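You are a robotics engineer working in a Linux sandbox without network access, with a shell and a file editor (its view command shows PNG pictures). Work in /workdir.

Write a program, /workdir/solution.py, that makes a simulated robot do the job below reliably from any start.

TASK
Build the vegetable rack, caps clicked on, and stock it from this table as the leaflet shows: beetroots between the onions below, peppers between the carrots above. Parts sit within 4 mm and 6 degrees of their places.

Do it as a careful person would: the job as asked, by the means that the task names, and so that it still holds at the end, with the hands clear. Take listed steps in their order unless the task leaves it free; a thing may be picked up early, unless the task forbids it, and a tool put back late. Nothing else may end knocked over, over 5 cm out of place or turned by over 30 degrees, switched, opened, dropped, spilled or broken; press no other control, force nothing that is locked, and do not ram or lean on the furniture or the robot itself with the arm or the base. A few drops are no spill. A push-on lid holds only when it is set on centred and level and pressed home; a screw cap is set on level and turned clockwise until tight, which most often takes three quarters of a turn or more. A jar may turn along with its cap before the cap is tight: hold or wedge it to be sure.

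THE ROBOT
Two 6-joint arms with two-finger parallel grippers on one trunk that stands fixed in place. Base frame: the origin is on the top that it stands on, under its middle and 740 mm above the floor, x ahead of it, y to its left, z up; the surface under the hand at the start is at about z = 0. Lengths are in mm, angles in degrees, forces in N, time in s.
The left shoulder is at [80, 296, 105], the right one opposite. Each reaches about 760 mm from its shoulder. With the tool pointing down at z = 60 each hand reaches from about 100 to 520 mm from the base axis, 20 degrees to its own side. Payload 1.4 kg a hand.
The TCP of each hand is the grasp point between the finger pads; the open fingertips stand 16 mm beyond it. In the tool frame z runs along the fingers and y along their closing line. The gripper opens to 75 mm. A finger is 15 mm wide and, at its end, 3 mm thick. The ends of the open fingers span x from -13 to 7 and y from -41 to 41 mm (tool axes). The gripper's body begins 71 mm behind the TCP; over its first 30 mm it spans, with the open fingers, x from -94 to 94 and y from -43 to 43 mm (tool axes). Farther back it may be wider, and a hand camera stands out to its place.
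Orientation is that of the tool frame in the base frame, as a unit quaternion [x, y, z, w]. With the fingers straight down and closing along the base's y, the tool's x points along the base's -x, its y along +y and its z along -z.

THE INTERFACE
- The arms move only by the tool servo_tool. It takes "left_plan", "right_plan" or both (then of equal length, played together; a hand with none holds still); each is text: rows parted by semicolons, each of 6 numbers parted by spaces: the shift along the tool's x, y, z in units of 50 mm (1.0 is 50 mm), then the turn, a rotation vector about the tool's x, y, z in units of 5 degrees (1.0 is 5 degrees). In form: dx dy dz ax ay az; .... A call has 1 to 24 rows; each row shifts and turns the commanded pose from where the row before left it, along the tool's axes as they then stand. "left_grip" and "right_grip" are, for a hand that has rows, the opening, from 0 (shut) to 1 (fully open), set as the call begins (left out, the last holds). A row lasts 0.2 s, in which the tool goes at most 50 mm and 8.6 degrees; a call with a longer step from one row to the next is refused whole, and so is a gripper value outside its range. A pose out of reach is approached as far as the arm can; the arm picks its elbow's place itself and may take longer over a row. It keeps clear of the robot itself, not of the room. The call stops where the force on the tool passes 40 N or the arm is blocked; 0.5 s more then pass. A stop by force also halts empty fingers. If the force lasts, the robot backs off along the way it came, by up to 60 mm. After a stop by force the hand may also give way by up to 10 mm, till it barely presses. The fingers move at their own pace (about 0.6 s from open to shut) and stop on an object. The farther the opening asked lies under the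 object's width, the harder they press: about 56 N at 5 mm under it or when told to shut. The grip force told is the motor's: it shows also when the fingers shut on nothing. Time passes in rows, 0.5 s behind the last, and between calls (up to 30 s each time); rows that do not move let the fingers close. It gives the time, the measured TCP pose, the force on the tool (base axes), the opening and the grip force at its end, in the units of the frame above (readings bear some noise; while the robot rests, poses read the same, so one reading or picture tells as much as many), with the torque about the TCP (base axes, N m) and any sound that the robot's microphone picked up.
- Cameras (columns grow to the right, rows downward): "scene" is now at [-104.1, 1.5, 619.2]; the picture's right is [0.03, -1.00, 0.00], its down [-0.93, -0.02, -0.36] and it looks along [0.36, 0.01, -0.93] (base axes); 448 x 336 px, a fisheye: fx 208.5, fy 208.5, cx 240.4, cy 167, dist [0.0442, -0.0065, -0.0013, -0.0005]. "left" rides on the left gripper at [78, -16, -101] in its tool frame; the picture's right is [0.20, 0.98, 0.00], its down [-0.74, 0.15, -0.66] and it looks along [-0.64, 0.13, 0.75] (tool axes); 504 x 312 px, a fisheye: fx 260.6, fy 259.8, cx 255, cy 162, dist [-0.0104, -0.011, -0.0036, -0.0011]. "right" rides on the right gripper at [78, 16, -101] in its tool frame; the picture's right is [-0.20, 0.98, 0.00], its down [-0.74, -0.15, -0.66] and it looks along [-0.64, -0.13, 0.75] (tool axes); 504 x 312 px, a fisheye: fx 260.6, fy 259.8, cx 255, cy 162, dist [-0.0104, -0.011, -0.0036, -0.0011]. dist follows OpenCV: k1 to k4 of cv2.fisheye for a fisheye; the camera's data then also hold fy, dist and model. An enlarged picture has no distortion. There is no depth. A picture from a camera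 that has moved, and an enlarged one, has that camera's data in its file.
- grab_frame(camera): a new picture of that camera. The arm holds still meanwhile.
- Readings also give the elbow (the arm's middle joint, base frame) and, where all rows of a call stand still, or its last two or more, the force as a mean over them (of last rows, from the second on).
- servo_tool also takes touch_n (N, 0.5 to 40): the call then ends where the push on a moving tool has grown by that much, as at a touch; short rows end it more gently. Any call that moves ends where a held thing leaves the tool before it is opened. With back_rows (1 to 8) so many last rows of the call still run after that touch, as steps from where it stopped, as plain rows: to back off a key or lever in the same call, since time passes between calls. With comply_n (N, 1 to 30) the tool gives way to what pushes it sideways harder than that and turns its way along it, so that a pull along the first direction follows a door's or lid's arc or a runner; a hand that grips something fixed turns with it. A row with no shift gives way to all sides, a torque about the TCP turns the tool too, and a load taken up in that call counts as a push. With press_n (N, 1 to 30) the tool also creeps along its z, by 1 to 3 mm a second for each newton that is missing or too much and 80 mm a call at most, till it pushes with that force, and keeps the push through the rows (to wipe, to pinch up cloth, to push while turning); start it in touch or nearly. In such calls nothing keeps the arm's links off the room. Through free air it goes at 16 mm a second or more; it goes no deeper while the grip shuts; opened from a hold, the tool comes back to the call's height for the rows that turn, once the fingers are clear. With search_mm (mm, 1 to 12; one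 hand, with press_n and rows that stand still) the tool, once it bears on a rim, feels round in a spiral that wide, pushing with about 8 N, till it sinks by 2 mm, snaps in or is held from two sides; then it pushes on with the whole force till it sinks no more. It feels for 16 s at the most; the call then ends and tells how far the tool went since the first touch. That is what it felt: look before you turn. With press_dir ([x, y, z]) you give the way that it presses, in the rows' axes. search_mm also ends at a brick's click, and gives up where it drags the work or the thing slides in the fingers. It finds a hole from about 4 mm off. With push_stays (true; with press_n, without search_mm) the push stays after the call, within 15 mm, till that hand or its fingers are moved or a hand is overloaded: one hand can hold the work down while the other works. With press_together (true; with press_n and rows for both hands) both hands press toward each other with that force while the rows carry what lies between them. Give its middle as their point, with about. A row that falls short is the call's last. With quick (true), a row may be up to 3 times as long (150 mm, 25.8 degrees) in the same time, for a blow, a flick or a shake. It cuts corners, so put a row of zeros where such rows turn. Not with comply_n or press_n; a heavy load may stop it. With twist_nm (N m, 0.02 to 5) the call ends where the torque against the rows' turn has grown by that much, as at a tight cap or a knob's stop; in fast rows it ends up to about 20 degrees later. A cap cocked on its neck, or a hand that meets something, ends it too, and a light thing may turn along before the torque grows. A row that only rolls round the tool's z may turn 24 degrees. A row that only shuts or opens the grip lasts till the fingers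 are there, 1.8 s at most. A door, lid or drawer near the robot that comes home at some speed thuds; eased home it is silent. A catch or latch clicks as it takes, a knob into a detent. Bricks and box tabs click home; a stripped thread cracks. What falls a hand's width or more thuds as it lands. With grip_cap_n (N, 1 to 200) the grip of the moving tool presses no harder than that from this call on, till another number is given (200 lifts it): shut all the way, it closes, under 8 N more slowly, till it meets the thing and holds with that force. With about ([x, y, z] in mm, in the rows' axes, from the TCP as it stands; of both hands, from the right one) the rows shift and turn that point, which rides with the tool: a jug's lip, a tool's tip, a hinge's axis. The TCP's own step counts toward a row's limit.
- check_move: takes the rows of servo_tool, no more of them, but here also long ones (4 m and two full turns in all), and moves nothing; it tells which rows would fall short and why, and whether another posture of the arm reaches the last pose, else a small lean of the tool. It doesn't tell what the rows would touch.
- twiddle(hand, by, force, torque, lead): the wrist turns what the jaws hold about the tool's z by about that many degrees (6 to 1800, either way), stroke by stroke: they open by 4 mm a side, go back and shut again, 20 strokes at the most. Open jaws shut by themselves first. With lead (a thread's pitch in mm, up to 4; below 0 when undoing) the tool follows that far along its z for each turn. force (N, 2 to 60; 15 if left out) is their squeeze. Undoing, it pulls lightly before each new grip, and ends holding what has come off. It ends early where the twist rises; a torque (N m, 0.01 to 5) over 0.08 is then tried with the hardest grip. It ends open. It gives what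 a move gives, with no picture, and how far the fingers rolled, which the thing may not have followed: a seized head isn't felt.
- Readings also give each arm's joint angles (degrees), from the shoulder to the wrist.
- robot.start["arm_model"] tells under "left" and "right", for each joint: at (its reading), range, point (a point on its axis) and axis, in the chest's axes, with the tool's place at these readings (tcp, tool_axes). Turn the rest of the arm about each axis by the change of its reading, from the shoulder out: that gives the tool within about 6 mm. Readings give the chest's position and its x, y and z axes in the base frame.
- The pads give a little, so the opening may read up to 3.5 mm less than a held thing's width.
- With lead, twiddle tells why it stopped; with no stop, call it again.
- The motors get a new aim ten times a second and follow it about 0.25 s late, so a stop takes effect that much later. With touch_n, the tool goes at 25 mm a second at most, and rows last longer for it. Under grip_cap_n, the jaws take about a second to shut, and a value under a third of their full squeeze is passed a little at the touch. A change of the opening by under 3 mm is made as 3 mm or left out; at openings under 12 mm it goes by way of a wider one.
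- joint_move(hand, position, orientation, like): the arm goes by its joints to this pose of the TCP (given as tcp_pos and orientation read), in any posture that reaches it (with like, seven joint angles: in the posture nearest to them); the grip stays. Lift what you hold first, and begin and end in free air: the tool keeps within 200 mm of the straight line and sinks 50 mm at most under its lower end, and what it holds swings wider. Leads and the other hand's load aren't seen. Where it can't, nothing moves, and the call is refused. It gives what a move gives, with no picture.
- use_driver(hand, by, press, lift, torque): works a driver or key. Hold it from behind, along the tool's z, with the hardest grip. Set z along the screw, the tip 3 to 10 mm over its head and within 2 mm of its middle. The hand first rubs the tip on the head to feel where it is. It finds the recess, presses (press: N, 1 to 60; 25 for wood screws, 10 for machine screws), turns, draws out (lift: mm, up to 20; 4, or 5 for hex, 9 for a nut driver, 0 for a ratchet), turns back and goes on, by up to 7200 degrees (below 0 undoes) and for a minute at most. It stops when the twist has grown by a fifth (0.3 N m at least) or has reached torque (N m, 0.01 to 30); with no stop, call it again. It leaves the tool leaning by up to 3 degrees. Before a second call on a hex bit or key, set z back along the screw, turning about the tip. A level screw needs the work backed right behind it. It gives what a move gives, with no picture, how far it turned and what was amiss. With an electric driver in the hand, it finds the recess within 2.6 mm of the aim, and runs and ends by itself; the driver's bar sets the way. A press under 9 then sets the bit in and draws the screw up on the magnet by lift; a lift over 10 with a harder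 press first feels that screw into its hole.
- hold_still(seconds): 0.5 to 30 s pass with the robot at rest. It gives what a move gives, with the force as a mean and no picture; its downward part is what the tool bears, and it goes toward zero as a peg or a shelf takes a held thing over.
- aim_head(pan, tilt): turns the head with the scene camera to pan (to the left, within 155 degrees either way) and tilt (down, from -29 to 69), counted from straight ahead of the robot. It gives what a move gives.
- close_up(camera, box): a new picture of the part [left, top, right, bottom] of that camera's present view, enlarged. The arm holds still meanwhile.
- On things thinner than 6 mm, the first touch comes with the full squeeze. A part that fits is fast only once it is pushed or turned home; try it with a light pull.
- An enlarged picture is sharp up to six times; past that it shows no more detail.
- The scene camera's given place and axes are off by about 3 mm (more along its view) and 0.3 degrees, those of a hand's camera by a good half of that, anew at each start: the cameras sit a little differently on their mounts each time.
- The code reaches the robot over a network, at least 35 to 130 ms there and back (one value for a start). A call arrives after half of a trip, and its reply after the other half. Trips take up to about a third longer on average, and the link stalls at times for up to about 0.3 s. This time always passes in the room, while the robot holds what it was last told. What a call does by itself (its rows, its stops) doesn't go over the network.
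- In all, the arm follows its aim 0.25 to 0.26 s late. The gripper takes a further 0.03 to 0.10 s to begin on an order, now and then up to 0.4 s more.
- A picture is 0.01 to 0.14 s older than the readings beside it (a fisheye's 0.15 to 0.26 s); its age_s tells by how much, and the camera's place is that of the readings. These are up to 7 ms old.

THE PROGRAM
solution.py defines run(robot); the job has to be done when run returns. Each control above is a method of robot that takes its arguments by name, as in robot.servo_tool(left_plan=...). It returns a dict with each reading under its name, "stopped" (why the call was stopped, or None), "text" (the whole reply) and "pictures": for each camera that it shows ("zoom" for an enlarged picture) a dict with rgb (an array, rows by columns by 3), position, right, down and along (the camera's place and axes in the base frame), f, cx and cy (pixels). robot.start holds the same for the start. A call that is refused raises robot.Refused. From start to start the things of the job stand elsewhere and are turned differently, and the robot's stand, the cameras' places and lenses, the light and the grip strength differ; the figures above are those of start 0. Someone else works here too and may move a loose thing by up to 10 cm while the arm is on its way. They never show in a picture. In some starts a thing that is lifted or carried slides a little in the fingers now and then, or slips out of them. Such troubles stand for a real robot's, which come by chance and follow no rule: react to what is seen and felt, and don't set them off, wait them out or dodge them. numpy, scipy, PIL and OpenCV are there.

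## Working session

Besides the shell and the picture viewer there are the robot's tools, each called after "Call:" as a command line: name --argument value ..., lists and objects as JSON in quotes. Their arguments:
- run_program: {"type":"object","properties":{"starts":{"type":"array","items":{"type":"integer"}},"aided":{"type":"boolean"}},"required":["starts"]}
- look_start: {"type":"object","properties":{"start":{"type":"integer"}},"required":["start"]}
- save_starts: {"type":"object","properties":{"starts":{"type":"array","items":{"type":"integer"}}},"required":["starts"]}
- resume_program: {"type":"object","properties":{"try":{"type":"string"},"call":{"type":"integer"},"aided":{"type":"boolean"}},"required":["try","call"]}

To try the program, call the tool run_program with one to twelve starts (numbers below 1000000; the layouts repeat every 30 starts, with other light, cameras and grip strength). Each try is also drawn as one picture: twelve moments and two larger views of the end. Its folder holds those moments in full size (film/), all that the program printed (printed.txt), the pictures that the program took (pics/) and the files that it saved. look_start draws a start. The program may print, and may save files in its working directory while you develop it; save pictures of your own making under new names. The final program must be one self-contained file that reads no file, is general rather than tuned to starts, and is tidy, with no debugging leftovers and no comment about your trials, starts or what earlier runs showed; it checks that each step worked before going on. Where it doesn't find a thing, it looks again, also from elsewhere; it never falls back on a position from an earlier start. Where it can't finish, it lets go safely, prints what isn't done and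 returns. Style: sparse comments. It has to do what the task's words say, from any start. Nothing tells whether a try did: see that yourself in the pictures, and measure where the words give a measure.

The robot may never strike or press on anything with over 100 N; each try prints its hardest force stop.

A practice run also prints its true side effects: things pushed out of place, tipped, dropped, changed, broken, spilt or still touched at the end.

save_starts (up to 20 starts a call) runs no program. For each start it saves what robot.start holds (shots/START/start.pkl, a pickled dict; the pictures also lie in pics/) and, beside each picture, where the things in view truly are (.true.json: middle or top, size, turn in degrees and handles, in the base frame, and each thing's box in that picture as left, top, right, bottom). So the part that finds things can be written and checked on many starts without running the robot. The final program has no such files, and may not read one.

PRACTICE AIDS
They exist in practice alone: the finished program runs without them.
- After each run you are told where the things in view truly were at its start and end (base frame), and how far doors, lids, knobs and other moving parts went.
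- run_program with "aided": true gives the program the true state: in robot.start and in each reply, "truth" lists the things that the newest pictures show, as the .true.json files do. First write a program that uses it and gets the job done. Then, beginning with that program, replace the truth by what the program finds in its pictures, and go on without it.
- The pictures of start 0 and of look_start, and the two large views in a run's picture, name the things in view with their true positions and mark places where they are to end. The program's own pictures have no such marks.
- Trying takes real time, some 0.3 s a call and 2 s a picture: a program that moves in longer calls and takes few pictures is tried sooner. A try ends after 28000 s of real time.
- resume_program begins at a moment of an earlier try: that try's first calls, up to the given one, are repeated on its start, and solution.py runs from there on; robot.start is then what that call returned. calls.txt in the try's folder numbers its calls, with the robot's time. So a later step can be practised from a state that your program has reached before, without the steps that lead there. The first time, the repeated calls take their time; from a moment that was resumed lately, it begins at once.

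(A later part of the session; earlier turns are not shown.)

View /workdir/tmp/a.png

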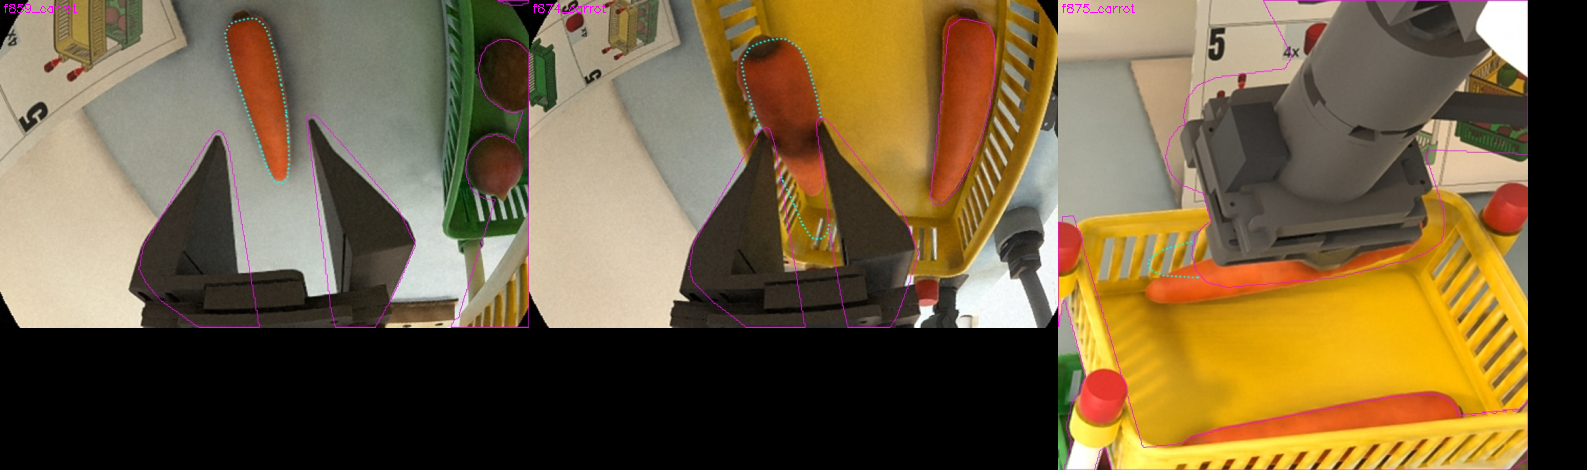

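```bash
cd /workdir; wc src/*.py; cat src/p5_table.py
```

```text
   112    418   3255 src/p1_geometry.py
   407   2779  22132 src/p2_vision.py
   329   1910  15618 src/p3_arm.py
   394   2392  18850 src/p4_plan.py
   391   2397  20616 src/p5_table.py
   570   3033  27656 src/p6_job.py
  2203  12929 108127 total


# ------------------------------------------------------------------- table

HEAD_AIMS = [{"pan": pan, "tilt": down} for pan, down in ((-6, 56), (12, 60), (-24, 52))]
TABLE_AREA = ((0, 700), (-900, 660))
SEAT, CAP_GAP = 12.0, 1.5
FLAT = np.diag([4, 4, 0.15, 0.03, 0.03, 2.0]) ** 2
BALLS = ("onion", "beetroot")
PLUMP = (*BALLS, "pepper")
VEGETABLES = (*PLUMP, "carrot")

# The leaflet, step by step: what goes where in which basket.
LEAFLET = [
    ("onion", "green", [shift(x, y, FLOOR + 25) for x, y in grid((-73, 73), (-34, 34))]),
    ("beetroot", "green", [shift(0, y, FLOOR + 23) for y in (-34, 34)]),
    ("post", "green", [shift(x, y, SEAT) for x, y in LUGS]),
    ("yellow", "green", [shift(z=SEAT + SHOULDER - RING_FOOT)]),
    ("cap", "yellow", [shift(x, y, RIM + CAP_GAP) for x, y in LUGS]),
    ("carrot", "yellow", [shift(0, y, FLOOR + 14) @ turn("y", 90) for y in (-50, 50)]),
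    ("pepper", "yellow", [shift(x, 0, FLOOR + 38) for x in (-44, 44)]),
]
COUNTS = {kind: len(poses) for kind, _, poses in LEAFLET}
LIMITS = (0.55, 0.58, 0.64, 0.7, 0.78, 0.85, 1.0, np.inf)  # The misfit that is let pass after so many corrections.
SEATED = {"post": (0.7, 0.7, 3, 0.5, 0.5, 0.01), "yellow": (2, 2, 2, 0.7, 0.7, 1), "cap": (1.5, 1.5, 3, 2, 2, 0.01)}


def freedom(thing):
    """The covariance of how a resting thing may lie off its known pose."""
    if thing.base is not None and thing.kind in SEATED:
        return np.diag(SEATED[thing.kind]) ** 2
    if thing.kind in (*BASKETS, "holder"):
        return FLAT
    if thing.kind == "post" and tilt(thing.pose) < 45:
        return np.diag([3, 3, 2.5, 0.3, 0.3, 0.01]) ** 2
    return np.diag([5, 5, 0.4, 0.3, 0.3, 4 if abs(thing.pose[2, 2]) < 0.7 else 0.01]) ** 2


def misfit(thing, slot):
    """How far a thing is from a slot, as a share of what is allowed."""
    local = inv(slot.pose) @ thing.pose
    lean = abs(np.degrees(np.arcsin(local[1, 2]))) if thing.kind == "carrot" else tilt(local)
    off = norm(local[:3, 3] * (1, 1, 0.5 if thing.kind in SEATED else 1))
    off += 0.4 * (thing.kind == "onion")  # An onion leans, so its outline tells its middle less well.
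    return max(off / 4, 0 if thing.kind in BALLS else lean / 6)


def gap_between(thing, other):
    load = LOADS[thing.kind]
    return Space(other.solids()).gaps(apply(thing.pose, load[:, :3])[None], load[:, 3]).min()


class Table:
    """What is known to be on the table, and the head's camera that watches it."""

    def __init__(self, robot, arms):
        self.robot, self.arms = robot, arms
        self.correction, self.doubt = None, np.diag([0.25, 0.25, 0.25, 0.02, 0.02, 0.02]) ** 2
        self.green, self.yellow, self.holder = Thing("green"), Thing("yellow"), Thing("holder")
        self.tray = self.overview = None
        self.attempts = 0
        self.parts, self.room, self.phantoms = [self.yellow], [], []
        baskets = {"green": self.green, "yellow": self.yellow}
        self.slots = [Thing(kind, pose, baskets[basket]) for kind, basket, poses in LEAFLET for pose in poses]

    @property
    def things(self):
        held = [arm.held for arm in self.arms]
        return [thing for thing in (self.green, self.holder, *self.parts) if thing not in held]

    @property
    def stacked(self):
        return self.yellow.base is not None

    def loose(self, kind):
        return [thing for thing in self.things if thing.kind == kind and thing.base is None]

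    def missing(self, kind):
        return COUNTS[kind] - sum(thing.kind == kind for thing in self.parts)

    def open_slots(self, kind=None):
        filled = [thing.base for thing in self.parts]
        return [slot for slot in self.slots if slot not in filled and kind in (None, slot.kind)]

    def forget(self, thing):
        thing.rest_on(None)
        if thing in self.parts[1:]:
            self.parts.remove(thing)

    def space(self, arm, *ignored):
        solids = [part for thing in [*self.things, self.tray] if thing not in (None, *ignored) for part in thing.solids()]
        other = self.arms[arm is self.arms[0]]
        for centres, radii in other.body(PARK, 0)[:8]:
            solids.append(rod(centres[0], centres[-1], radii.max() + 25))
        return Space(self.room + solids + other.stand + arm.stand[:1], self.overview.eye)

    def support(self, place):
        """The basket or tray that lies under a place, if any."""
        for thing, half in ((self.yellow, (110, 75)), (self.green, (110, 75)), (self.tray, (150, 125))):
            if thing and thing.place[2] < place[2] and (abs(apply(inv(thing.pose), [place])[0, :2]) < half).all():
                return thing
        return None

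    def floor_at(self, place):
        support = self.support(place)
        return support.place[2] + FLOOR if support else 0.0

    def lay(self, thing):
        """Takes a thing that was let go to lie at rest."""
        if thing.kind not in RESTS:
            thing.pose = levelled(thing.pose, 0 if thing.kind in BASKETS else HOLDER_FLOOR)
            return
        rest, (x, y, _) = RESTS[thing.kind][0][0], thing.pose[:3, 2]
        spin = turn("z", np.degrees(np.arctan2(y, x)) * (tilt(rest) > 45))
        thing.pose = shift(*thing.place[:2], self.floor_at(thing.place + (0, 0, 10))) @ spin @ rest

    def astray(self, least=0):
        """The vegetables that are too far off their places and worth another try."""
        return [thing for thing in self.things if thing.kind in VEGETABLES and thing.base
                and misfit(thing, thing.base) > max(least, LIMITS[thing.base.mends])]

    def free_spots(self, thing):
        """Slots on the bare table or tray where a thing could wait."""
        poses, margin = [], 30
        if thing.kind in RESTS:
            rest = RESTS[thing.kind][0][0]
            headings = (0, 90, 180, 270) if tilt(rest) > 45 else (0,)
            poses = [shift(x, y, self.floor_at((x, y, 10))) @ turn("z", angle) @ rest for x, y, angle
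                     in grid(np.arange(160, 540, 60), np.arange(-750, self.holder.place[1], 60), headings)
                     if self.support((x, y, 10)) in (None, self.tray)]
        elif thing.kind in BASKETS:
            x, y, angle = grid(span(105, 15), span(105, 15), span(15, 15)).T
            poses, margin = levelled(thing.pose, 0) @ shift(x, y) @ turn("z", angle), 10
        tray = self.tray.solids()[thing.kind in RESTS:] if self.tray else []
        others = [part for other in self.things if other is not thing for part in other.solids()]
        space = Space(self.room[1:] + tray + others + self.arms[0].stand + self.arms[1].stand)
        load = LOADS[thing.kind]
        return [Thing(thing.kind, pose) for pose in poses
                if space.gaps(apply(pose, load[:, :3])[None], load[:, 3]).min() > margin]

    @contextlib.contextmanager
    def imagined(self, kind):
        """For a while, the table as it will be when the turn of a kind of things comes."""
        before = [(thing, thing.base, thing.local) for thing in (self.green, *self.parts)]
        for slot in self.open_slots():
            if slot.kind == kind:
                break
            for thing in self.loose(slot.kind)[:1]:
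                thing.base, thing.local = slot, np.eye(4)
        yield
        for thing, base, local in before:
            thing.base, thing.local = base, local

    # Pictures

    def look(self, points=None, margin=8):
        """A picture from the head, enlarged round points if there are any."""
        if points is None:
            picture = self.robot.grab_frame(camera="scene")["pictures"]["scene"]
        else:
            picture = self.robot.close_up(camera="scene", box=self.overview.box(points, margin))["pictures"]["zoom"]
        pose = camera_pose(picture)
        shot = Shot(picture, pose if self.correction is None else self.correction @ pose, self.doubt)
        shot = shot.without([hull for arm in self.arms for hull in arm.hulls(3)])
        if points is None:
            self.overview = shot
        return shot

    def view_of(self, shot, thing):
        """The picture without what stands in front of a thing."""
        points = thing.points
        far, low = np.percentile(norm((points - shot.eye)[:, :2], axis=1), 90), points[:, 2].min()
        parts = [apply(arm.pose @ arm.grip, SHAPES[arm.held.kind].points) for arm in self.arms
                 if arm.held not in (None, thing)]
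        for other in self.things:
            if other is thing:
                continue
            hulls = [other.points]
            if other.kind in BASKETS:
                hulls = apply(other.pose, LUG_HULLS[other.kind])
                eye, middle = apply(inv(other.pose), [shot.eye, points.mean(0)])
                parts += [apply(other.pose, hull) for normal, offset, hull in SCREENS
                          if low < other.place[2] + RIM - 5
                          and ((eye @ normal > offset) != (middle @ normal > offset) or middle[2] < 0)]
            alike = SHAPES[other.kind].colour == SHAPES[thing.kind].colour
            parts += [hull for hull in hulls
                      if alike or hull[:, 2].max() > low + 4 and norm((hull.mean(0) - shot.eye)[:2]) < far]
        return shot.tinted(self.green.points).without(parts)

    def track(self, shot, thing, cover=None, least=0.45):
        """Moves a thing to where the picture shows it: True if it does, None if the place is hidden."""
        shot, shape = self.view_of(shot, thing), SHAPES[thing.kind]
        pose, _, matched = shot.locate(shape, thing.pose, freedom(thing) if cover is None else cover)
        if matched > least:
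            thing.pose = pose
            return True
        return False if shot.seen_share(shape, thing.pose) > 0.4 else None

    def watch(self, thing):
        return self.track(self.look(thing.points), thing)

    # The survey

    def find_part(self, kind, size, cover, floors=(0,)):
        """Pose and covariance of a basket or the holder, wherever it stands."""
        screens = [apply(self.yellow.pose, 1.04 * SHAPES["yellow"].points)] if kind == "holder" else []
        shape, frames, overview = SHAPES[kind], [], self.overview.without(screens)
        for floor in floors:
            plan = overview.plan(shape.colour, floor + 0.55 * shape.points[:, 2].max(), TABLE_AREA, 4)
            frames += [(*frame_of(patch), floor) for patch in patches(*plan, 3)]
        frames.sort(key=lambda frame: abs(frame[1] - size[0]) + 2 * abs(frame[2] - size[1]))
        x, y, angle = grid(span(72, 3), span(27, 3), span(12, 2)).T
        steps, best = shift(x, y) @ turn("z", angle), (None, None, 0)
        for frame, _, _, floor in frames[:3]:
            start = levelled(frame, floor)
            start, _ = overview.search(shape, start, start @ steps, (4, 9))
            shot = self.look(apply(start, shape.points), 14).without(screens)
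            start, _ = shot.search(shape, start, start @ steps, (3, 7))
            best = max(best, shot.fit(shape, start, cover), key=lambda fit: fit[2])
            if best[2] > 0.7:
                break
        if best[2] < 0.45:
            raise Setback(f"the {kind} part is not to be seen")
        return best[:2]

    def level_camera(self):
        """Corrects the head camera's pose so that the baskets lie flat on the table."""
        loose = np.diag([8, 8, 8, 1, 1, 3.0]) ** 2
        found = [self.find_part(kind, (290, 190), loose) for kind in BASKETS]
        camera = self.overview.pose
        info, pull = np.diag(np.repeat([4.0, 0.3], 3) ** -2), np.zeros(6)
        for pose, cover in found:
            rates = slopes(lambda step: stepped(camera, step) @ inv(camera) @ pose, np.zeros(6))[2:5]
            weight = inv(cover[2:5, 2:5] + np.diag([0.2, 0.08, 0.08]) ** 2)
            info += rates.T @ weight @ rates
            pull += rates.T @ weight @ step_between(pose, levelled(pose, 0))[2:5]
        self.correction = stepped(camera, np.linalg.solve(info, pull)) @ inv(camera)
        self.overview.pose = self.correction @ camera
        self.green.pose, self.yellow.pose = (levelled(self.correction @ pose, 0) for pose, _ in found)
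        self.holder.pose = self.find_part("holder", (250, 75), FLAT)[0]

    def find_baskets(self):
        def move(basket, pose):
            flip = abs(step_between(basket.pose, pose)[5]) > 90
            basket.pose = pose @ turn("z", 180 * flip)

        if self.green in self.things and self.watch(self.green) is False:
            move(self.green, self.find_part("green", (290, 190), FLAT)[0])
        if self.yellow in self.things and not self.watch(self.yellow):
            slot = next(slot for slot in self.slots if slot.kind == "yellow")
            pose = self.find_part("yellow", (290, 190), FLAT, (0, slot.place[2]))[0]
            self.yellow.rest_on(slot if distance(pose, slot.pose) < 6 else None)
            if self.stacked:
                self.yellow.local = np.eye(4)
            move(self.yellow, pose)

    def find_tray(self):
        share, points = self.overview.plan("wicker", 10, TABLE_AREA, 4)
        offsets = np.stack(np.broadcast_arrays(span(240, 4)[:, None], span(240, 4), 0), -1)
        best = 0.5
        for angle in np.arange(0, 180, 1.5):
            beyond = (np.abs(apply(turn("z", -angle), offsets)[..., :2]) - (162, 138)).max(-1)
            inner, outer = (beyond < 0) & (beyond > -60), (beyond > 0) & (beyond < 20)
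            scores = cv2.filter2D(share, -1, inner / inner.sum() - outer / outer.sum(), borderType=cv2.BORDER_CONSTANT)
            if scores.max() > best:
                best, place = scores.max(), points.reshape(-1, 3)[scores.argmax()]
                self.tray = Thing("tray", shift(*place[:2]) @ turn("z", angle))

    def find_room(self):
        """The walls, the leaflet that leans at the back, and what stands beyond the holder."""
        warmth, points = self.overview.plan("warmth", 0, ((400, 900), (-750, 500)), 5)
        x, y = points[..., 0], points[..., 1]
        limit = 0.4 * np.percentile(warmth[(abs(x - 640) < 40) & (y > -100)], 30) + 0.6 * np.median(warmth[x > 800])
        ends = np.where((cv2.medianBlur(warmth.astype(np.float32), 3) < limit) & (x < 780), x, 0).max(0)
        wall = np.percentile(ends[y[0] > -100], 75)
        covered = np.convolve(ends < wall - 90, np.ones(30) / 30, "valid") > 0.95
        edge = np.flatnonzero(covered)[-1] + 29 if covered.any() else 29
        foot = np.percentile(ends[max(edge - 60, 0):edge - 2], 70)
        side = min(thing.place[1] for thing in self.things) - 80
        self.room = [
            solid(shift(z=-50), (2000, 2000, 50)), rod((0, 0, 0), (-170, 0, 600), 55),
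            solid(shift(wall + 100), (105, 2000, 2000)), solid(shift(y=side - 100), (2000, 100, 2000)),
            solid(shift(foot, y[0, edge] - 215) @ turn("y", 30) @ shift(20, 0, 150), (20, 225, 150)),
            solid(shift(400, self.holder.place[1] + 245, 40), (280, 200, 40))]

    @property
    def area(self):
        return (0, 600), (TABLE_AREA[1][0], self.holder.place[1] + 120)

    def spot(self, shot, area):
        """The loose things that a picture shows, wherever they rest."""
        caps = [thing.points for thing in self.things if thing.kind == "cap" and thing.base]
        shot, found = shot.tinted(self.green.points).without(caps), []
        levels = [(shot.without([self.yellow.points] * self.stacked), 2, area)]
        if self.stacked:
            levels.append((shot, self.yellow.place[2] + FLOOR, np.add.outer(self.yellow.place[:2], (-140, 140))))
        for (view, floor, region), kind in itertools.product(levels, RESTS):
            if kind == "cap":
                view = view.without([thing.points for thing in found + self.things if thing.kind in BALLS])
            for pose, score in detect(view, kind, floor, region):
                if kind in BALLS and purple_kind(view, pose) != kind:
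                    continue
                ray, below = pose[:3, 3] - shot.eye, self.floor_at(pose[:3, 3] + (0, 0, 5))
                if abs(below - floor) < 10 and ray[2] < -0.45 * norm(ray):
                    found.append(Thing(kind, shift(*ray * (below - floor) / ray[2]) @ pose, score=score))
        return found

    def notice(self, shot, centre):
        """Corrects the loose things near centre where a picture from a hand clearly shows them elsewhere."""
        found = self.spot(shot, np.add.outer(centre[:2], (-140, 140)))
        for kind in RESTS:
            things, sights = self.loose(kind), [seen for seen in found if seen.kind == kind]
            ways = np.reshape([distance(a.pose, b.pose) for a in things for b in sights], (len(things), len(sights)))
            for a, b in zip(*linear_sum_assignment(np.minimum(ways, 35))):
                if 7 < ways[a, b] < 35 and sights[b].score > things[a].score - 0.1:
                    things[a].pose, things[a].score = sights[b].pose, sights[b].score

    def admit(self, found):
        """Takes in the likeliest of the things found, as many as the job has."""
        def merit(thing):
            return thing.score - 0.15 * sum(distance(thing.pose, pose) < 15 for pose in self.phantoms)

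        for thing in sorted(found, key=merit, reverse=True):
            apart = all(gap_between(thing, other) > -8 for other in self.parts[1:])
            if apart and merit(thing) > 0.5 and self.missing(thing.kind):
                self.parts.append(thing)
                for slot in sorted(self.open_slots(thing.kind), key=lambda slot: misfit(thing, slot))[:1]:
                    if misfit(thing, slot) < (11 if thing.kind in VEGETABLES and slot.tries else 1):
                        thing.rest_on(slot)

    def find_loose(self):
        overview = self.overview.tinted(self.green.points)
        marks = [patch for colour in ("purple", "pepper", "orange", "red")
                 for patch in patches(*overview.plan(colour, 15, self.area, 2.5))]
        found = []
        while marks:
            pixels = overview.pixels(np.array([mark.mean(0) for mark in marks]))
            near = (np.abs(pixels[:, None] - pixels) < 36).all(-1)
            group = near[near.sum(1).argmax()]
            found += self.spot(self.look(np.vstack(list(itertools.compress(marks, group))), 14), self.area)
            marks = list(itertools.compress(marks, ~group))
        return found

    def find_posts(self):
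        """The posts that stand in the holder or in the sockets."""
        found = []
        for poses in ([self.holder.pose @ shift(x, 0, HOLDER_FLOOR) for x in HOLDER_PLACES],
                      [slot.pose for slot in self.open_slots("post") if slot.tries]):
            posts = [Thing("post", pose) for pose in poses]
            if posts:
                shot = self.look(np.vstack([post.points for post in posts]))
                for post in posts:
                    steps = grid(span(3, 1), span(3, 1), *[[0]] * 4)
                    post.score = shot.search(SHAPES["post"], post.pose, stepped(post.pose, steps))[1] + 0.15
                found += posts
        return found

    def hidden(self, thing):
        """Whether the head is unable to see the place of a thing."""
        return bool(self.view_of(self.overview, thing).seen_share(SHAPES[thing.kind], thing.pose) < 0.6)

    def survey(self):
        """Finds everything anew that the head can see; the arms have to be out of the way."""
        if self.holder.local is None:
            self.robot.aim_head(**HEAD_AIMS[self.attempts % len(HEAD_AIMS)])
            self.correction, self.attempts = None, self.attempts + 1
            self.look()
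            self.level_camera()
        else:
            self.look()
        self.find_baskets()
        if self.open_slots("post") and self.watch(self.holder) is False:
            self.holder.pose = self.find_part("holder", (250, 75), FLAT)[0]
        unseen = []
        for thing in self.things[2:]:
            if thing is self.yellow:
                continue
            if thing.base is None:
                thing.score = min(thing.score, 0.72)
                unseen += [thing] * self.hidden(thing)
                self.forget(thing)
            elif thing.kind != "cap" and (thing.base.base is self.yellow or not self.stacked):
                if self.watch(thing) is False or misfit(thing, thing.base) > (1.5 if thing.kind == "post" else 11):
                    self.forget(thing)
                elif thing.kind == "post":
                    thing.local = np.eye(4)
        if not self.room:
            self.find_tray()
        self.admit(self.find_loose() + (self.find_posts() if self.missing("post") else []) + unseen)
        if not self.room:
            self.find_room()
```

```bash
cd /workdir; cat src/p2_vision.py
```

```text
# ------------------------------------------------------------------ shapes

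class Shape:
    """A thing as a union of convex parts, true to rough mm; edges mislead inside a box of half size blurred."""

    def __init__(self, colour, parts, rough=0.1, blurred=(0, 0, 0)):
        self.colour, self.rough, self.blurred = colour, rough, blurred
        self.points = np.vstack(parts)
        self.cuts = np.cumsum([0] + [len(part) for part in parts])


def ring(radius, z, centre=(0, 0), count=32):
    angle = np.arange(count) * 2 * np.pi / count
    return np.c_[centre[0] + radius * np.cos(angle), centre[1] + radius * np.sin(angle), np.full(count, z)]


def turned(profile, centre=(0, 0)):
    return np.vstack([ring(radius, z, centre) for z, radius in profile])


def ball(radius, height, middle):
    angle = np.radians(np.arange(-82.5, 90, 15))
    return turned(zip(middle + height / 2 * np.sin(angle), radius * np.cos(angle)))


def bars(length, width, low, high, count=8):
    ends = np.linspace(-length / 2, length / 2, count + 1)
    return [grid(pair, (-width / 2, width / 2), (low, high)) for pair in zip(ends, ends[1:])]


def basket_wall(z, out):
    """Half length, half width and corner radius of a basket's wall."""
    grown = 0.099 * z + out
    return 107.5 + grown, 72.7 + grown, 10.7 + grown


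def rounded_loop(a, b, radius, z):
    pieces = []
    for k, sign in enumerate(((1, 1), (-1, 1), (-1, -1), (1, -1))):
        angle = np.radians(90 * k + np.linspace(0, 90, 6))
        arc = np.multiply(sign, (a - radius, b - radius)) + radius * np.c_[np.cos(angle), np.sin(angle)]
        following = arc[-1] * ((1, -1) if k % 2 else (-1, 1))
        pieces += [arc, np.linspace(arc[-1], following, 9 if k % 2 else 13)[1:-1]]
    loop = np.vstack(pieces)
    return np.c_[loop, np.full(len(loop), z)]


def basket_shape(colour, lug_radius, lug_foot):
    half, low, high = 0.92, 14.45, 47.8
    parts = []

    def band(loops, indices=None):
        for i in indices or range(len(loops[0])):
            parts.append(np.array([loop[j] for loop in loops for j in (i - 1, i)]))

    def wall(z, out):
        return rounded_loop(*basket_wall(z, out), z)

    parts.append(np.vstack([wall(0, 0), wall(FLOOR, 0)]))
    band([wall(0, 0), wall(0, -2 * half), wall(low, half), wall(low, -half)])
    band([wall(z, out) for z in (high, 59.8) for out in (-half, half)])
    band([rounded_loop(114.8 + x, 79.9 + x, 18 + x, 59.8 + y) for x, y, _ in ring(2.1, 0, count=12)])
    slots = ((15, 12.55, 6.28), (10, 11.83, 5.7))
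    for side in range(4):
        (count, pitch, width), other = slots[side % 2], slots[1 - side % 2]
        first = (1 - count) / 2 * pitch - width / 2
        faces = []
        for z, out in itertools.product((low, high), (-half, half)):
            a, b, radius = basket_wall(z, out)
            a, b = (b, a) if side % 2 else (a, b)
            angle = np.radians(np.linspace(180, 90, 4))
            line = [(-a, (other[0] - 1) / 2 * other[1] + other[2] / 2)]
            line += list(np.c_[radius - a + radius * np.cos(angle), b - radius + radius * np.sin(angle)])
            line += [(first + k * pitch + e, b) for k in range(count) for e in (0, width)]
            faces.append(apply(turn("z", 90 * side), np.c_[line, np.full(len(line), z)]))
        band(faces, [*range(1, 6), *range(7, len(faces[0]), 2)])
    for x, y in LUGS:
        parts.append(turned([(lug_foot, lug_radius), (RIM, lug_radius)], (x, y)))
        parts.append(grid((x, np.sign(x) * 113), (y - 1.5, y + 1.5), (lug_foot + 2, RIM - 2)))
    return Shape(colour, parts, blurred=(112, 80, 12))


LUGS = grid((-126.5, 126.5), (-50, 50))
RIM, FLOOR, RING_FOOT = 62.0, 4.0, 43.8
POST_LENGTH, SHOULDER = 190.0, 158.5
HOLDER_PLACES, HOLDER_FLOOR = (-90, -30, 30, 90), 6.0
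# A carrot's sections: place along it, the middle's offsets downward and sideways, radius.
CARROT = np.array([(-74.4, 5.7, 0.1, 2.8), (-68, 5.0, 0.1, 6.9), (-50, 3.3, -1.0, 10), (-25, 0.7, -2.5, 11.7),
                   (0, -0.5, -2.6, 13.7), (25, -1.5, -1.8, 14.5), (45, -1.9, -0.7, 14.8), (60, -1.5, 0.2, 14.1),
                   (68, -2.0, 0.7, 12.6), (73, -2.8, 0.1, 8.3)])


def basket_screens():
    """A basket's floor and walls, each as a plane's normal and offset and as the corners of what it hides."""
    screens = [((0, 0, 1), 0, rounded_loop(*basket_wall(0, 1), 0))]
    for side in range(4):
        (a, b), (c, d) = (basket_wall(z, out)[:2][::1 - 2 * (side % 2)] for z, out in ((0, 1), (RIM, 3)))
        corners = np.vstack([grid((-a, a), (b, b - 3), [0]), grid((-c, c), (d, d - 6), [RIM + 1])])
        screens.append((turn("z", 90 * side)[:3, 1], d - 3, apply(turn("z", 90 * side), corners)))
    return screens


BASKETS = ("green", "yellow")
SCREENS = basket_screens()
LUG_HULLS = {kind: np.array([turned([(foot, 13), (RIM, 13)], lug) for lug in LUGS])
             for kind, foot in (("green", 0), ("yellow", RING_FOOT))}
SHAPES = {
    "green": basket_shape("green", 11.5, 0.0),
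    "yellow": basket_shape("yellow", 12.0, RING_FOOT),
    "holder": Shape("wood", bars(240, 64, 0, 5) + bars(231, 40, 0, 35.5)),
    "post": Shape("white", [turned([(z, 7.5), (z + SHOULDER / 8, 7.5)]) for z in np.arange(8) * SHOULDER / 8]
                  + [turned([(SHOULDER, 4.8), (186, 4.8), (POST_LENGTH, 2.4)])], 0.25),
    "cap": Shape("ruddy", [turned([(0, 10.7), (14, 10.8), (18, 10)])], 0.3),
    "onion": Shape("purple", [ball(25, 45, -2)], 0.8),
    "beetroot": Shape("purple", [ball(23, 43, -1.5)], 1.0),
    "pepper": Shape("pepper", [turned([(-38.5, 11.6), (-36.5, 16), (-27.5, 20.7), (-14, 25), (0, 26.7), (10, 25),
                                       (17, 20.6), (19.5, 15.3)])], 0.8),
    "carrot": Shape("orange", [np.vstack([ring(radius, z, (x, y)) for z, x, y, radius in CARROT[first:last]])
                               for first, last in ((0, 3), (2, 4), (3, 5), (4, 6), (5, 10))], 0.5),
}


# ------------------------------------------------------------------ vision

# Limits (from 0 to 1, from 1 to 0) on magenta = log(rb / gg) and warmth = log(r / b) / 2.
COLOURS = {
    "green": {"magenta": (-9, -8, -0.8, -0.3), "warmth": (-9, -8, 0.15, 0.35)},
    "yellow": {"magenta": (-9, -8, -0.8, -0.4), "warmth": (0.3, 0.55, 8, 9), "redness": (-0.05, 0.1, 8, 9)},
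    "pepper": {"magenta": (-9, -8, -0.65, -0.4), "warmth": (0.1, 0.22, 8, 9), "redness": (-9, -8, 0.03, 0.15)},
    "orange": {"magenta": (-1.7, -1.3, 0.3, 0.6), "warmth": (0.5, 0.65, 8, 9), "redness": (0.5, 0.7, 8, 9)},
    "red": {"magenta": (0.45, 0.8, 8, 9), "warmth": (0.3, 0.5, 8, 9)},
    "ruddy": {"redness": (0.1, 0.25, 8, 9), "magenta": (-0.05, 0.15, 8, 9)},
    "purple": {"magenta": (-0.14, -0.02, 8, 9), "warmth": (0.12, 0.24, 0.62, 0.75)},
    "dusky": {"magenta": (-0.65, -0.4, 8, 9), "redness": (-0.12, 0.05, 8, 9), "warmth": (0.08, 0.2, 0.62, 0.75)},
    "wood": {"magenta": (-0.55, -0.4, 0.03, 0.15), "warmth": (0.14, 0.24, 0.62, 0.75)},
    "wicker": {"warmth": (0.2, 0.36, 0.7, 0.9)},
    "white": {"magenta": (-0.6, -0.35, 0.05, 0.2), "warmth": (-0.12, -0.04, 0.3, 0.4), "light": (50, 70, 998, 999)},
}
FAINT = ("white", "ruddy")  # Edges of these colours are told by contrast.
SCATTER = np.random.default_rng(0).normal(size=(2000, 6)) * np.linspace(0, 1, 2000)[:, None] ** 0.2


class Shot:
    """A picture with its camera's pose, the doubt in that pose and the robot's outline."""

    def __init__(self, picture, pose, doubt):
        self.rgb = picture["rgb"].astype(np.float32)
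        self.size = np.array(self.rgb.shape[1::-1])
        self.focal = np.array([picture["f"], picture.get("fy", picture["f"])])
        self.centre = np.array([picture["cx"], picture["cy"]]) - 0.5
        self.bend = picture["dist"] if picture.get("model") == "fisheye" else None
        self.pose, self.doubt = pose, doubt
        self.hidden = np.zeros(self.rgb.shape[:2], np.uint8)
        smooth = cv2.GaussianBlur(self.rgb, (0, 0), 0.7)
        r, g, b = np.moveaxis(np.log(smooth + 6), -1, 0)
        self.maps = {"magenta": r + b - 2 * g, "warmth": (r - b) / 2, "redness": r - g, "light": smooth.max(-1)}

    @property
    def eye(self):
        return self.pose[:3, 3]

    def colour(self, name):
        if name not in self.maps:
            self.maps[name] = np.min([np.minimum(ramp(self.maps[key], a, b), ramp(self.maps[key], d, c))
                                      for key, (a, b, c, d) in COLOURS[name].items()], 0)
        return self.maps[name]

    def pixels(self, points):
        local = (points - self.eye) @ self.pose[:3, :3]
        flat, depth = local[..., :2], local[..., 2:]
        if self.bend is None:
            return self.centre + self.focal * flat / np.maximum(depth, 1)
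        radius = norm(flat, axis=-1, keepdims=True) + 1e-9
        angle = np.minimum(np.arctan2(radius, depth), 1.5)
        angle = angle * np.polyval([*self.bend[::-1], 1], angle ** 2)
        return self.centre + self.focal * flat * angle / radius

    def sample(self, image, pixels, how=cv2.INTER_LINEAR):
        flat = np.asarray(pixels, np.float32).reshape(-1, 2)
        padded = np.resize(flat, (len(flat) // 1024 + 1, 1024, 2))
        values = cv2.remap(image, padded, None, how, borderMode=cv2.BORDER_REPLICATE)
        return values.reshape((-1,) + image.shape[2:])[:len(flat)].reshape(pixels.shape[:-1] + image.shape[2:])

    def shows(self, pixels, border=3):
        inside = ((pixels >= border) & (pixels < self.size - 1 - border)).all(-1)
        return inside & (self.sample(self.hidden, pixels, cv2.INTER_NEAREST) == 0)

    def without(self, parts):
        """The same picture, with what the convex parts cover counted as unseen."""
        shot = copy.copy(self)
        shot.hidden = self.hidden.copy()
        for part in parts:
            front = part[(part - self.eye) @ self.pose[:3, 2] > 12]
            if len(front) > 2:
                corners = np.clip(self.pixels(front), -20000, 20000).astype(np.int32)
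                cv2.fillConvexPoly(shot.hidden, cv2.convexHull(corners), 1)
        return shot

    def tinted(self, region):
        """The same picture, allowing for the green light on purple things within a convex region."""
        shot = copy.copy(self)
        inside = self.without([region]).hidden > self.hidden
        shot.maps = {**self.maps, "purple": np.where(inside, self.colour("dusky"), self.colour("purple"))}
        return shot

    def seen_share(self, shape, pose):
        return self.shows(self.pixels(apply(pose, shape.points))).mean()

    def box(self, points, margin):
        """A square part of the picture round points, for an enlarged picture."""
        pixels = np.clip(self.pixels(points), 0, self.size)
        low, high = pixels.min(0), pixels.max(0)
        size = np.minimum(max((high - low).max() + 2 * margin, self.size[0] / 6), self.size)
        corner = np.clip((low + high - size) / 2, 0, self.size - size)
        return [int(value) for value in (*corner, *(corner + size))]

    def plan(self, name, height, area, pitch):
        """The map of that name as seen from above, at a height; also the points looked at."""
        xs, ys = (np.arange(low, high, pitch) for low, high in area)
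        points = np.stack(np.broadcast_arrays(xs[:, None], ys, height), -1)
        pixels = self.pixels(points)
        return self.sample(self.colour(name), pixels) * self.shows(pixels, 0), points

    def outline(self, shape, pose, gap=1.4, pitch=4.0):
        """Points of the shape's silhouette that have gap pixels free outside, with pixels and normals."""
        pixels = np.clip(self.pixels(apply(pose, shape.points)), -2500, 2500).astype(np.float32)
        fine = np.round((pixels * 3 + 1) * 16).astype(np.int32)
        mask = np.zeros(self.size[::-1] * 3, np.uint8)
        edges = []
        for first, last in zip(shape.cuts, shape.cuts[1:]):
            hull = first + cv2.convexHull(pixels[first:last], returnPoints=False)[:, 0]
            cv2.fillConvexPoly(mask, fine[hull], 1, 8, 4)
            edges.append(np.c_[hull, np.append(hull[1:], hull[0])])
        a, b = np.vstack(edges).T
        along = pixels[b] - pixels[a]
        length = norm(along, axis=1)
        run = np.cumsum(length)
        marks = np.arange(pitch / 2, run[-1], pitch)
        k = np.searchsorted(run, marks)
        share = ((run[k] - marks) / length[k])[:, None]
        points = shape.points[a[k]] * share + shape.points[b[k]] * (1 - share)
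        normals = unit(along[k, ::-1] * (1, -1))
        spots = self.pixels(apply(pose, points))
        probes = spots[:, None] + np.r_[-1.4, np.linspace(0.6, gap, 6)][:, None] * normals[:, None]
        covered = self.sample(mask, probes * 3 + 1, cv2.INTER_NEAREST) > 0
        good = covered[:, 0] & ~covered[:, 1:].any(1) & self.shows(spots) & self.shows(probes[:, 0])
        good &= (np.abs(points) >= shape.blurred).any(1)
        return points[good], spots[good], normals[good]

    def edges(self, colour, spots, normals, reach):
        """Where the edge lies along each normal, to a fraction of a pixel, and whether it is clear."""
        offsets = np.arange(-reach - 2, reach + 2.1, 0.5)
        lines = spots[:, None] + offsets[:, None] * normals[:, None]
        inner = np.r_[np.ones(4), np.zeros(5)][None].astype(np.float32) / 4
        drop = inner - inner[:, ::-1]
        share = self.sample(self.colour(colour), lines)
        if colour in FAINT:
            contrast = norm(cv2.filter2D(self.sample(self.rgb, lines), -1, drop), axis=-1)
            strength = cv2.filter2D(share, -1, inner) * contrast / (contrast + 9)
        else:
            strength = cv2.filter2D(share, -1, drop)
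        strength, offsets = strength[:, 4:-4], offsets[4:-4]
        best = np.argmax(strength * (1 - 0.3 * np.abs(offsets) / reach), 1)
        found = spots + offsets[best, None] * normals
        near = np.arange(-2, 2.1, 0.25)
        rgb = self.sample(self.rgb, found[:, None] + near[:, None] * normals[:, None], cv2.INTER_CUBIC)
        if colour not in FAINT:
            rgb = rgb - 0.7 * rgb.mean(-1, keepdims=True)
        across = rgb[:, -3:].mean(1) - rgb[:, :3].mean(1)
        slope = np.maximum(np.einsum("ijk,ik->ij", np.diff(rgb, axis=1), across), 0) ** 2
        found = found + (slope @ (near[1:] - 0.125) / (slope.sum(1) + 1e-9))[:, None] * normals
        return found, strength[np.arange(len(best)), best] > 0.45

    def scores(self, shape, pose, candidates, depths=(1.5, 4.0)):
        """How well the silhouette fits the picture at each of the candidate poses near pose."""
        points, spots, normals = self.outline(shape, pose, gap=8, pitch=3)
        if len(points) < 12:
            return np.zeros(len(candidates))
        keep = np.linspace(0, len(points) - 1, min(len(points), 90)).astype(int)
        points, normals = points[keep], normals[keep]
        zoom = self.focal[0] / distance(self.pose, pose)
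        spots = self.pixels(apply(candidates, points))
        image, total, count = self.colour(shape.colour), 0, 0
        for depth in depths:
            inner, outer = (spots + sign * max(depth * zoom, 1) * normals for sign in (-1, 1))
            if shape.colour in FAINT:
                contrast = norm(self.sample(self.rgb, inner) - self.sample(self.rgb, outer), axis=-1)
                value = self.sample(image, inner) * contrast / (contrast + 9)
            else:
                value = self.sample(image, inner) - 0.7 * self.sample(image, outer)
            seen = self.shows(inner) & self.shows(outer)
            for basket in set(BASKETS) - {shape.colour}:
                seen &= self.sample(self.colour(basket), inner) < 0.9
            total, count = total + (value * seen).sum(1), count + seen.sum(1)
        return total / np.maximum(count, 0.7 * len(depths) * len(points))

    def search(self, shape, pose, candidates, depths=(1.5, 4.0)):
        scores = self.scores(shape, pose, candidates, depths)
        return candidates[scores.argmax()], scores.max()

    def fit(self, shape, pose, cover, start=None, reaches=(6, 4, 3, 2, 2)):
        """Updates a pose and its covariance by the silhouette's edges; also tells the share that matched."""
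        prior = inv(cover)
        nudges = np.vstack([np.zeros(6), 0.01 * np.eye(6)])
        now, swell = pose if start is None else start, np.zeros(3)
        slack = max(0.6, shape.rough * self.focal[0] / distance(self.pose, pose))
        for reach in np.maximum(reaches, round(3 * slack)):
            points, spots, normals = self.outline(shape, now, gap=1.4 if reach <= 3 else 2.5 * reach)
            if len(points) < 12:
                return pose, cover, 0.0
            found, clear = self.edges(shape.colour, spots, normals, reach)
            # All edges may seem a little too far out, more so at one end: three more unknowns.
            sides = (spots - spots.mean(0)) / np.ptp(spots, axis=0).max()
            ways = slack * np.c_[np.full(len(spots), 0.45 + 1.5 * shape.rough), 1.2 * sides].T
            for _ in range(3):
                misses = ((self.pixels(apply(stepped(now, nudges), points)) - found) * normals).sum(-1)
                rates, misses = np.vstack([(misses[1:] - misses[0]) / 0.01, ways]), misses[0] + swell @ ways
                weights = clear / (1 + (misses / max(slack, reach / 4)) ** 2)
                weights *= min(1, 60 / (weights.sum() + 1e-9)) / slack ** 2
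                info = (rates * weights) @ rates.T + np.diag([0] * 6 + [1] * 3)
                pull = rates @ (weights * misses) + np.r_[prior @ step_between(pose, now), swell]
                change = -np.linalg.solve(info + np.pad(prior, (0, 3)), pull)
                now, swell = stepped(now, change[:6]), swell + change[6:]
        matched = (clear & (np.abs(misses) < 2 * slack)).sum() / max(len(points), 30)
        info = info[:6, :6] - info[:6, 6:] @ np.linalg.solve(info[6:, 6:], info[6:, :6])
        doubt = carried(self.doubt, self.pose, now) + np.diag([shape.rough ** 2 / 4] * 3 + [0] * 3)
        blur = inv(np.eye(6) + info @ doubt)
        cover = inv(prior + blur @ info)
        return stepped(pose, cover @ blur @ (info + prior) @ step_between(pose, now)), cover, matched

    def locate(self, shape, pose, cover):
        """Searches as far as cover allows, then fits."""
        root = np.linalg.cholesky(cover + carried(self.doubt, self.pose, pose))
        start, size = pose, np.ptp(shape.points, axis=0).min()
        for scale, depth in ((1.4, min(size / 4, 8)), (0.35, 4)):
            start, _ = self.search(shape, start, stepped(start, scale * SCATTER @ root.T), (depth / 2.5, depth))
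        return self.fit(shape, pose, cover, start)

    def relocate(self, shape, pose, cover, wider):
        """Locates a thing, and as far off as a wider covariance allows if it fits much better there."""
        near = self.locate(shape, pose, cover)
        far = near if near[2] > 0.85 else self.locate(shape, pose, wider)
        return far if far[2] > max(near[2] + 0.12, 0.7) else near


def patches(share, points, closing=1):
    """The connected patches of a plan view, each as its points."""
    kernel = cv2.getStructuringElement(cv2.MORPH_ELLIPSE, (2 * closing + 1,) * 2)
    mask = cv2.morphologyEx((share > 0.5).astype(np.uint8), cv2.MORPH_CLOSE, kernel)
    mask = cv2.morphologyEx(mask, cv2.MORPH_OPEN, np.ones((3, 3), np.uint8))
    count, labels, stats, _ = cv2.connectedComponentsWithStats(mask)
    return [points[labels == k] for k in range(1, count) if stats[k, cv2.CC_STAT_AREA] > 20]


def frame_of(patch):
    """Pose, length and width of the smallest rectangle round a patch."""
    (x, y), (length, width), angle = cv2.minAreaRect(patch[:, :2].astype(np.float32))
    if width > length:
        length, width, angle = width, length, angle + 90
    return shift(x, y, patch[0, 2]) @ turn("z", angle), length, width


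# How each loose thing may rest: its pose over the surface, and the height at which it looks widest.
RESTS = {
    "onion": [(shift(z=25), 25)],
    "beetroot": [(shift(z=23), 23)],
    "pepper": [(shift(z=38), 35)],
    "carrot": [(shift(z=14) @ turn("y", 90), 14)],
    "cap": [(shift(), 9)],
}
RED_OF_CAP = Shape("red", [turned([(0, 10.3), (17.5, 10.4)])])


def detect(shot, kind, floor, area):
    """Poses and scores of the things of a kind that rest at the height floor."""
    shape, found = RED_OF_CAP if kind == "cap" else SHAPES[kind], []
    size = np.ptp(shape.points, axis=0)
    for rest, middle in RESTS[kind]:
        for patch in patches(*shot.plan(shape.colour, floor + middle, area, 2), 2):
            if not 0.2 < 4 * len(patch) / (size[0] * size[2]) < 16:
                continue
            centre = shift(*patch.mean(0)[:2], floor)
            if tilt(rest) < 45:
                places = np.unique((patch[:, None, :2] + grid((-4, 4), (-4, 4))).reshape(-1, 2), axis=0)
                places = places[::len(places) // 2500 + 1]
                trials = [(centre @ rest, shift(places[:, 0], places[:, 1], floor) @ rest)]
            else:
                x, y, angle = grid(span(15, 2.5), span(10, 2), span(9, 3)).T
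                axis = np.linalg.eigh(np.cov(patch[:, :2].T))[1][:, 1]
                along = np.degrees(np.arctan2(axis[1], axis[0]))
                frames = [centre @ turn("z", along + flip) @ shift(end) for flip, end in grid((0, 180), span(60, 30))]
                trials = [(frame @ rest, frame @ shift(x, y) @ turn("z", angle) @ rest) for frame in frames]
            poses = np.vstack([candidates for _, candidates in trials])
            scores = np.concatenate([shot.scores(shape, pose, candidates, (1.5, 4, size[0] / 4))
                                     * (0.7 + 0.3 * shot.seen_share(shape, pose)) for pose, candidates in trials])
            while scores.max() > 0.45:
                best = scores.argmax()
                found.append((poses[best], scores[best]))
                scores[(np.abs(apply(inv(poses[best]), poses[:, :3, 3])) < 0.8 * size).all(1)] = 0
    return found


def purple_kind(shot, pose):
    spots = shot.pixels(pose[:3, 3] + grid(*[span(12, 6)] * 3))
    return "onion" if np.median(shot.sample(shot.maps["magenta"], spots)) > 0.25 else "beetroot"
```

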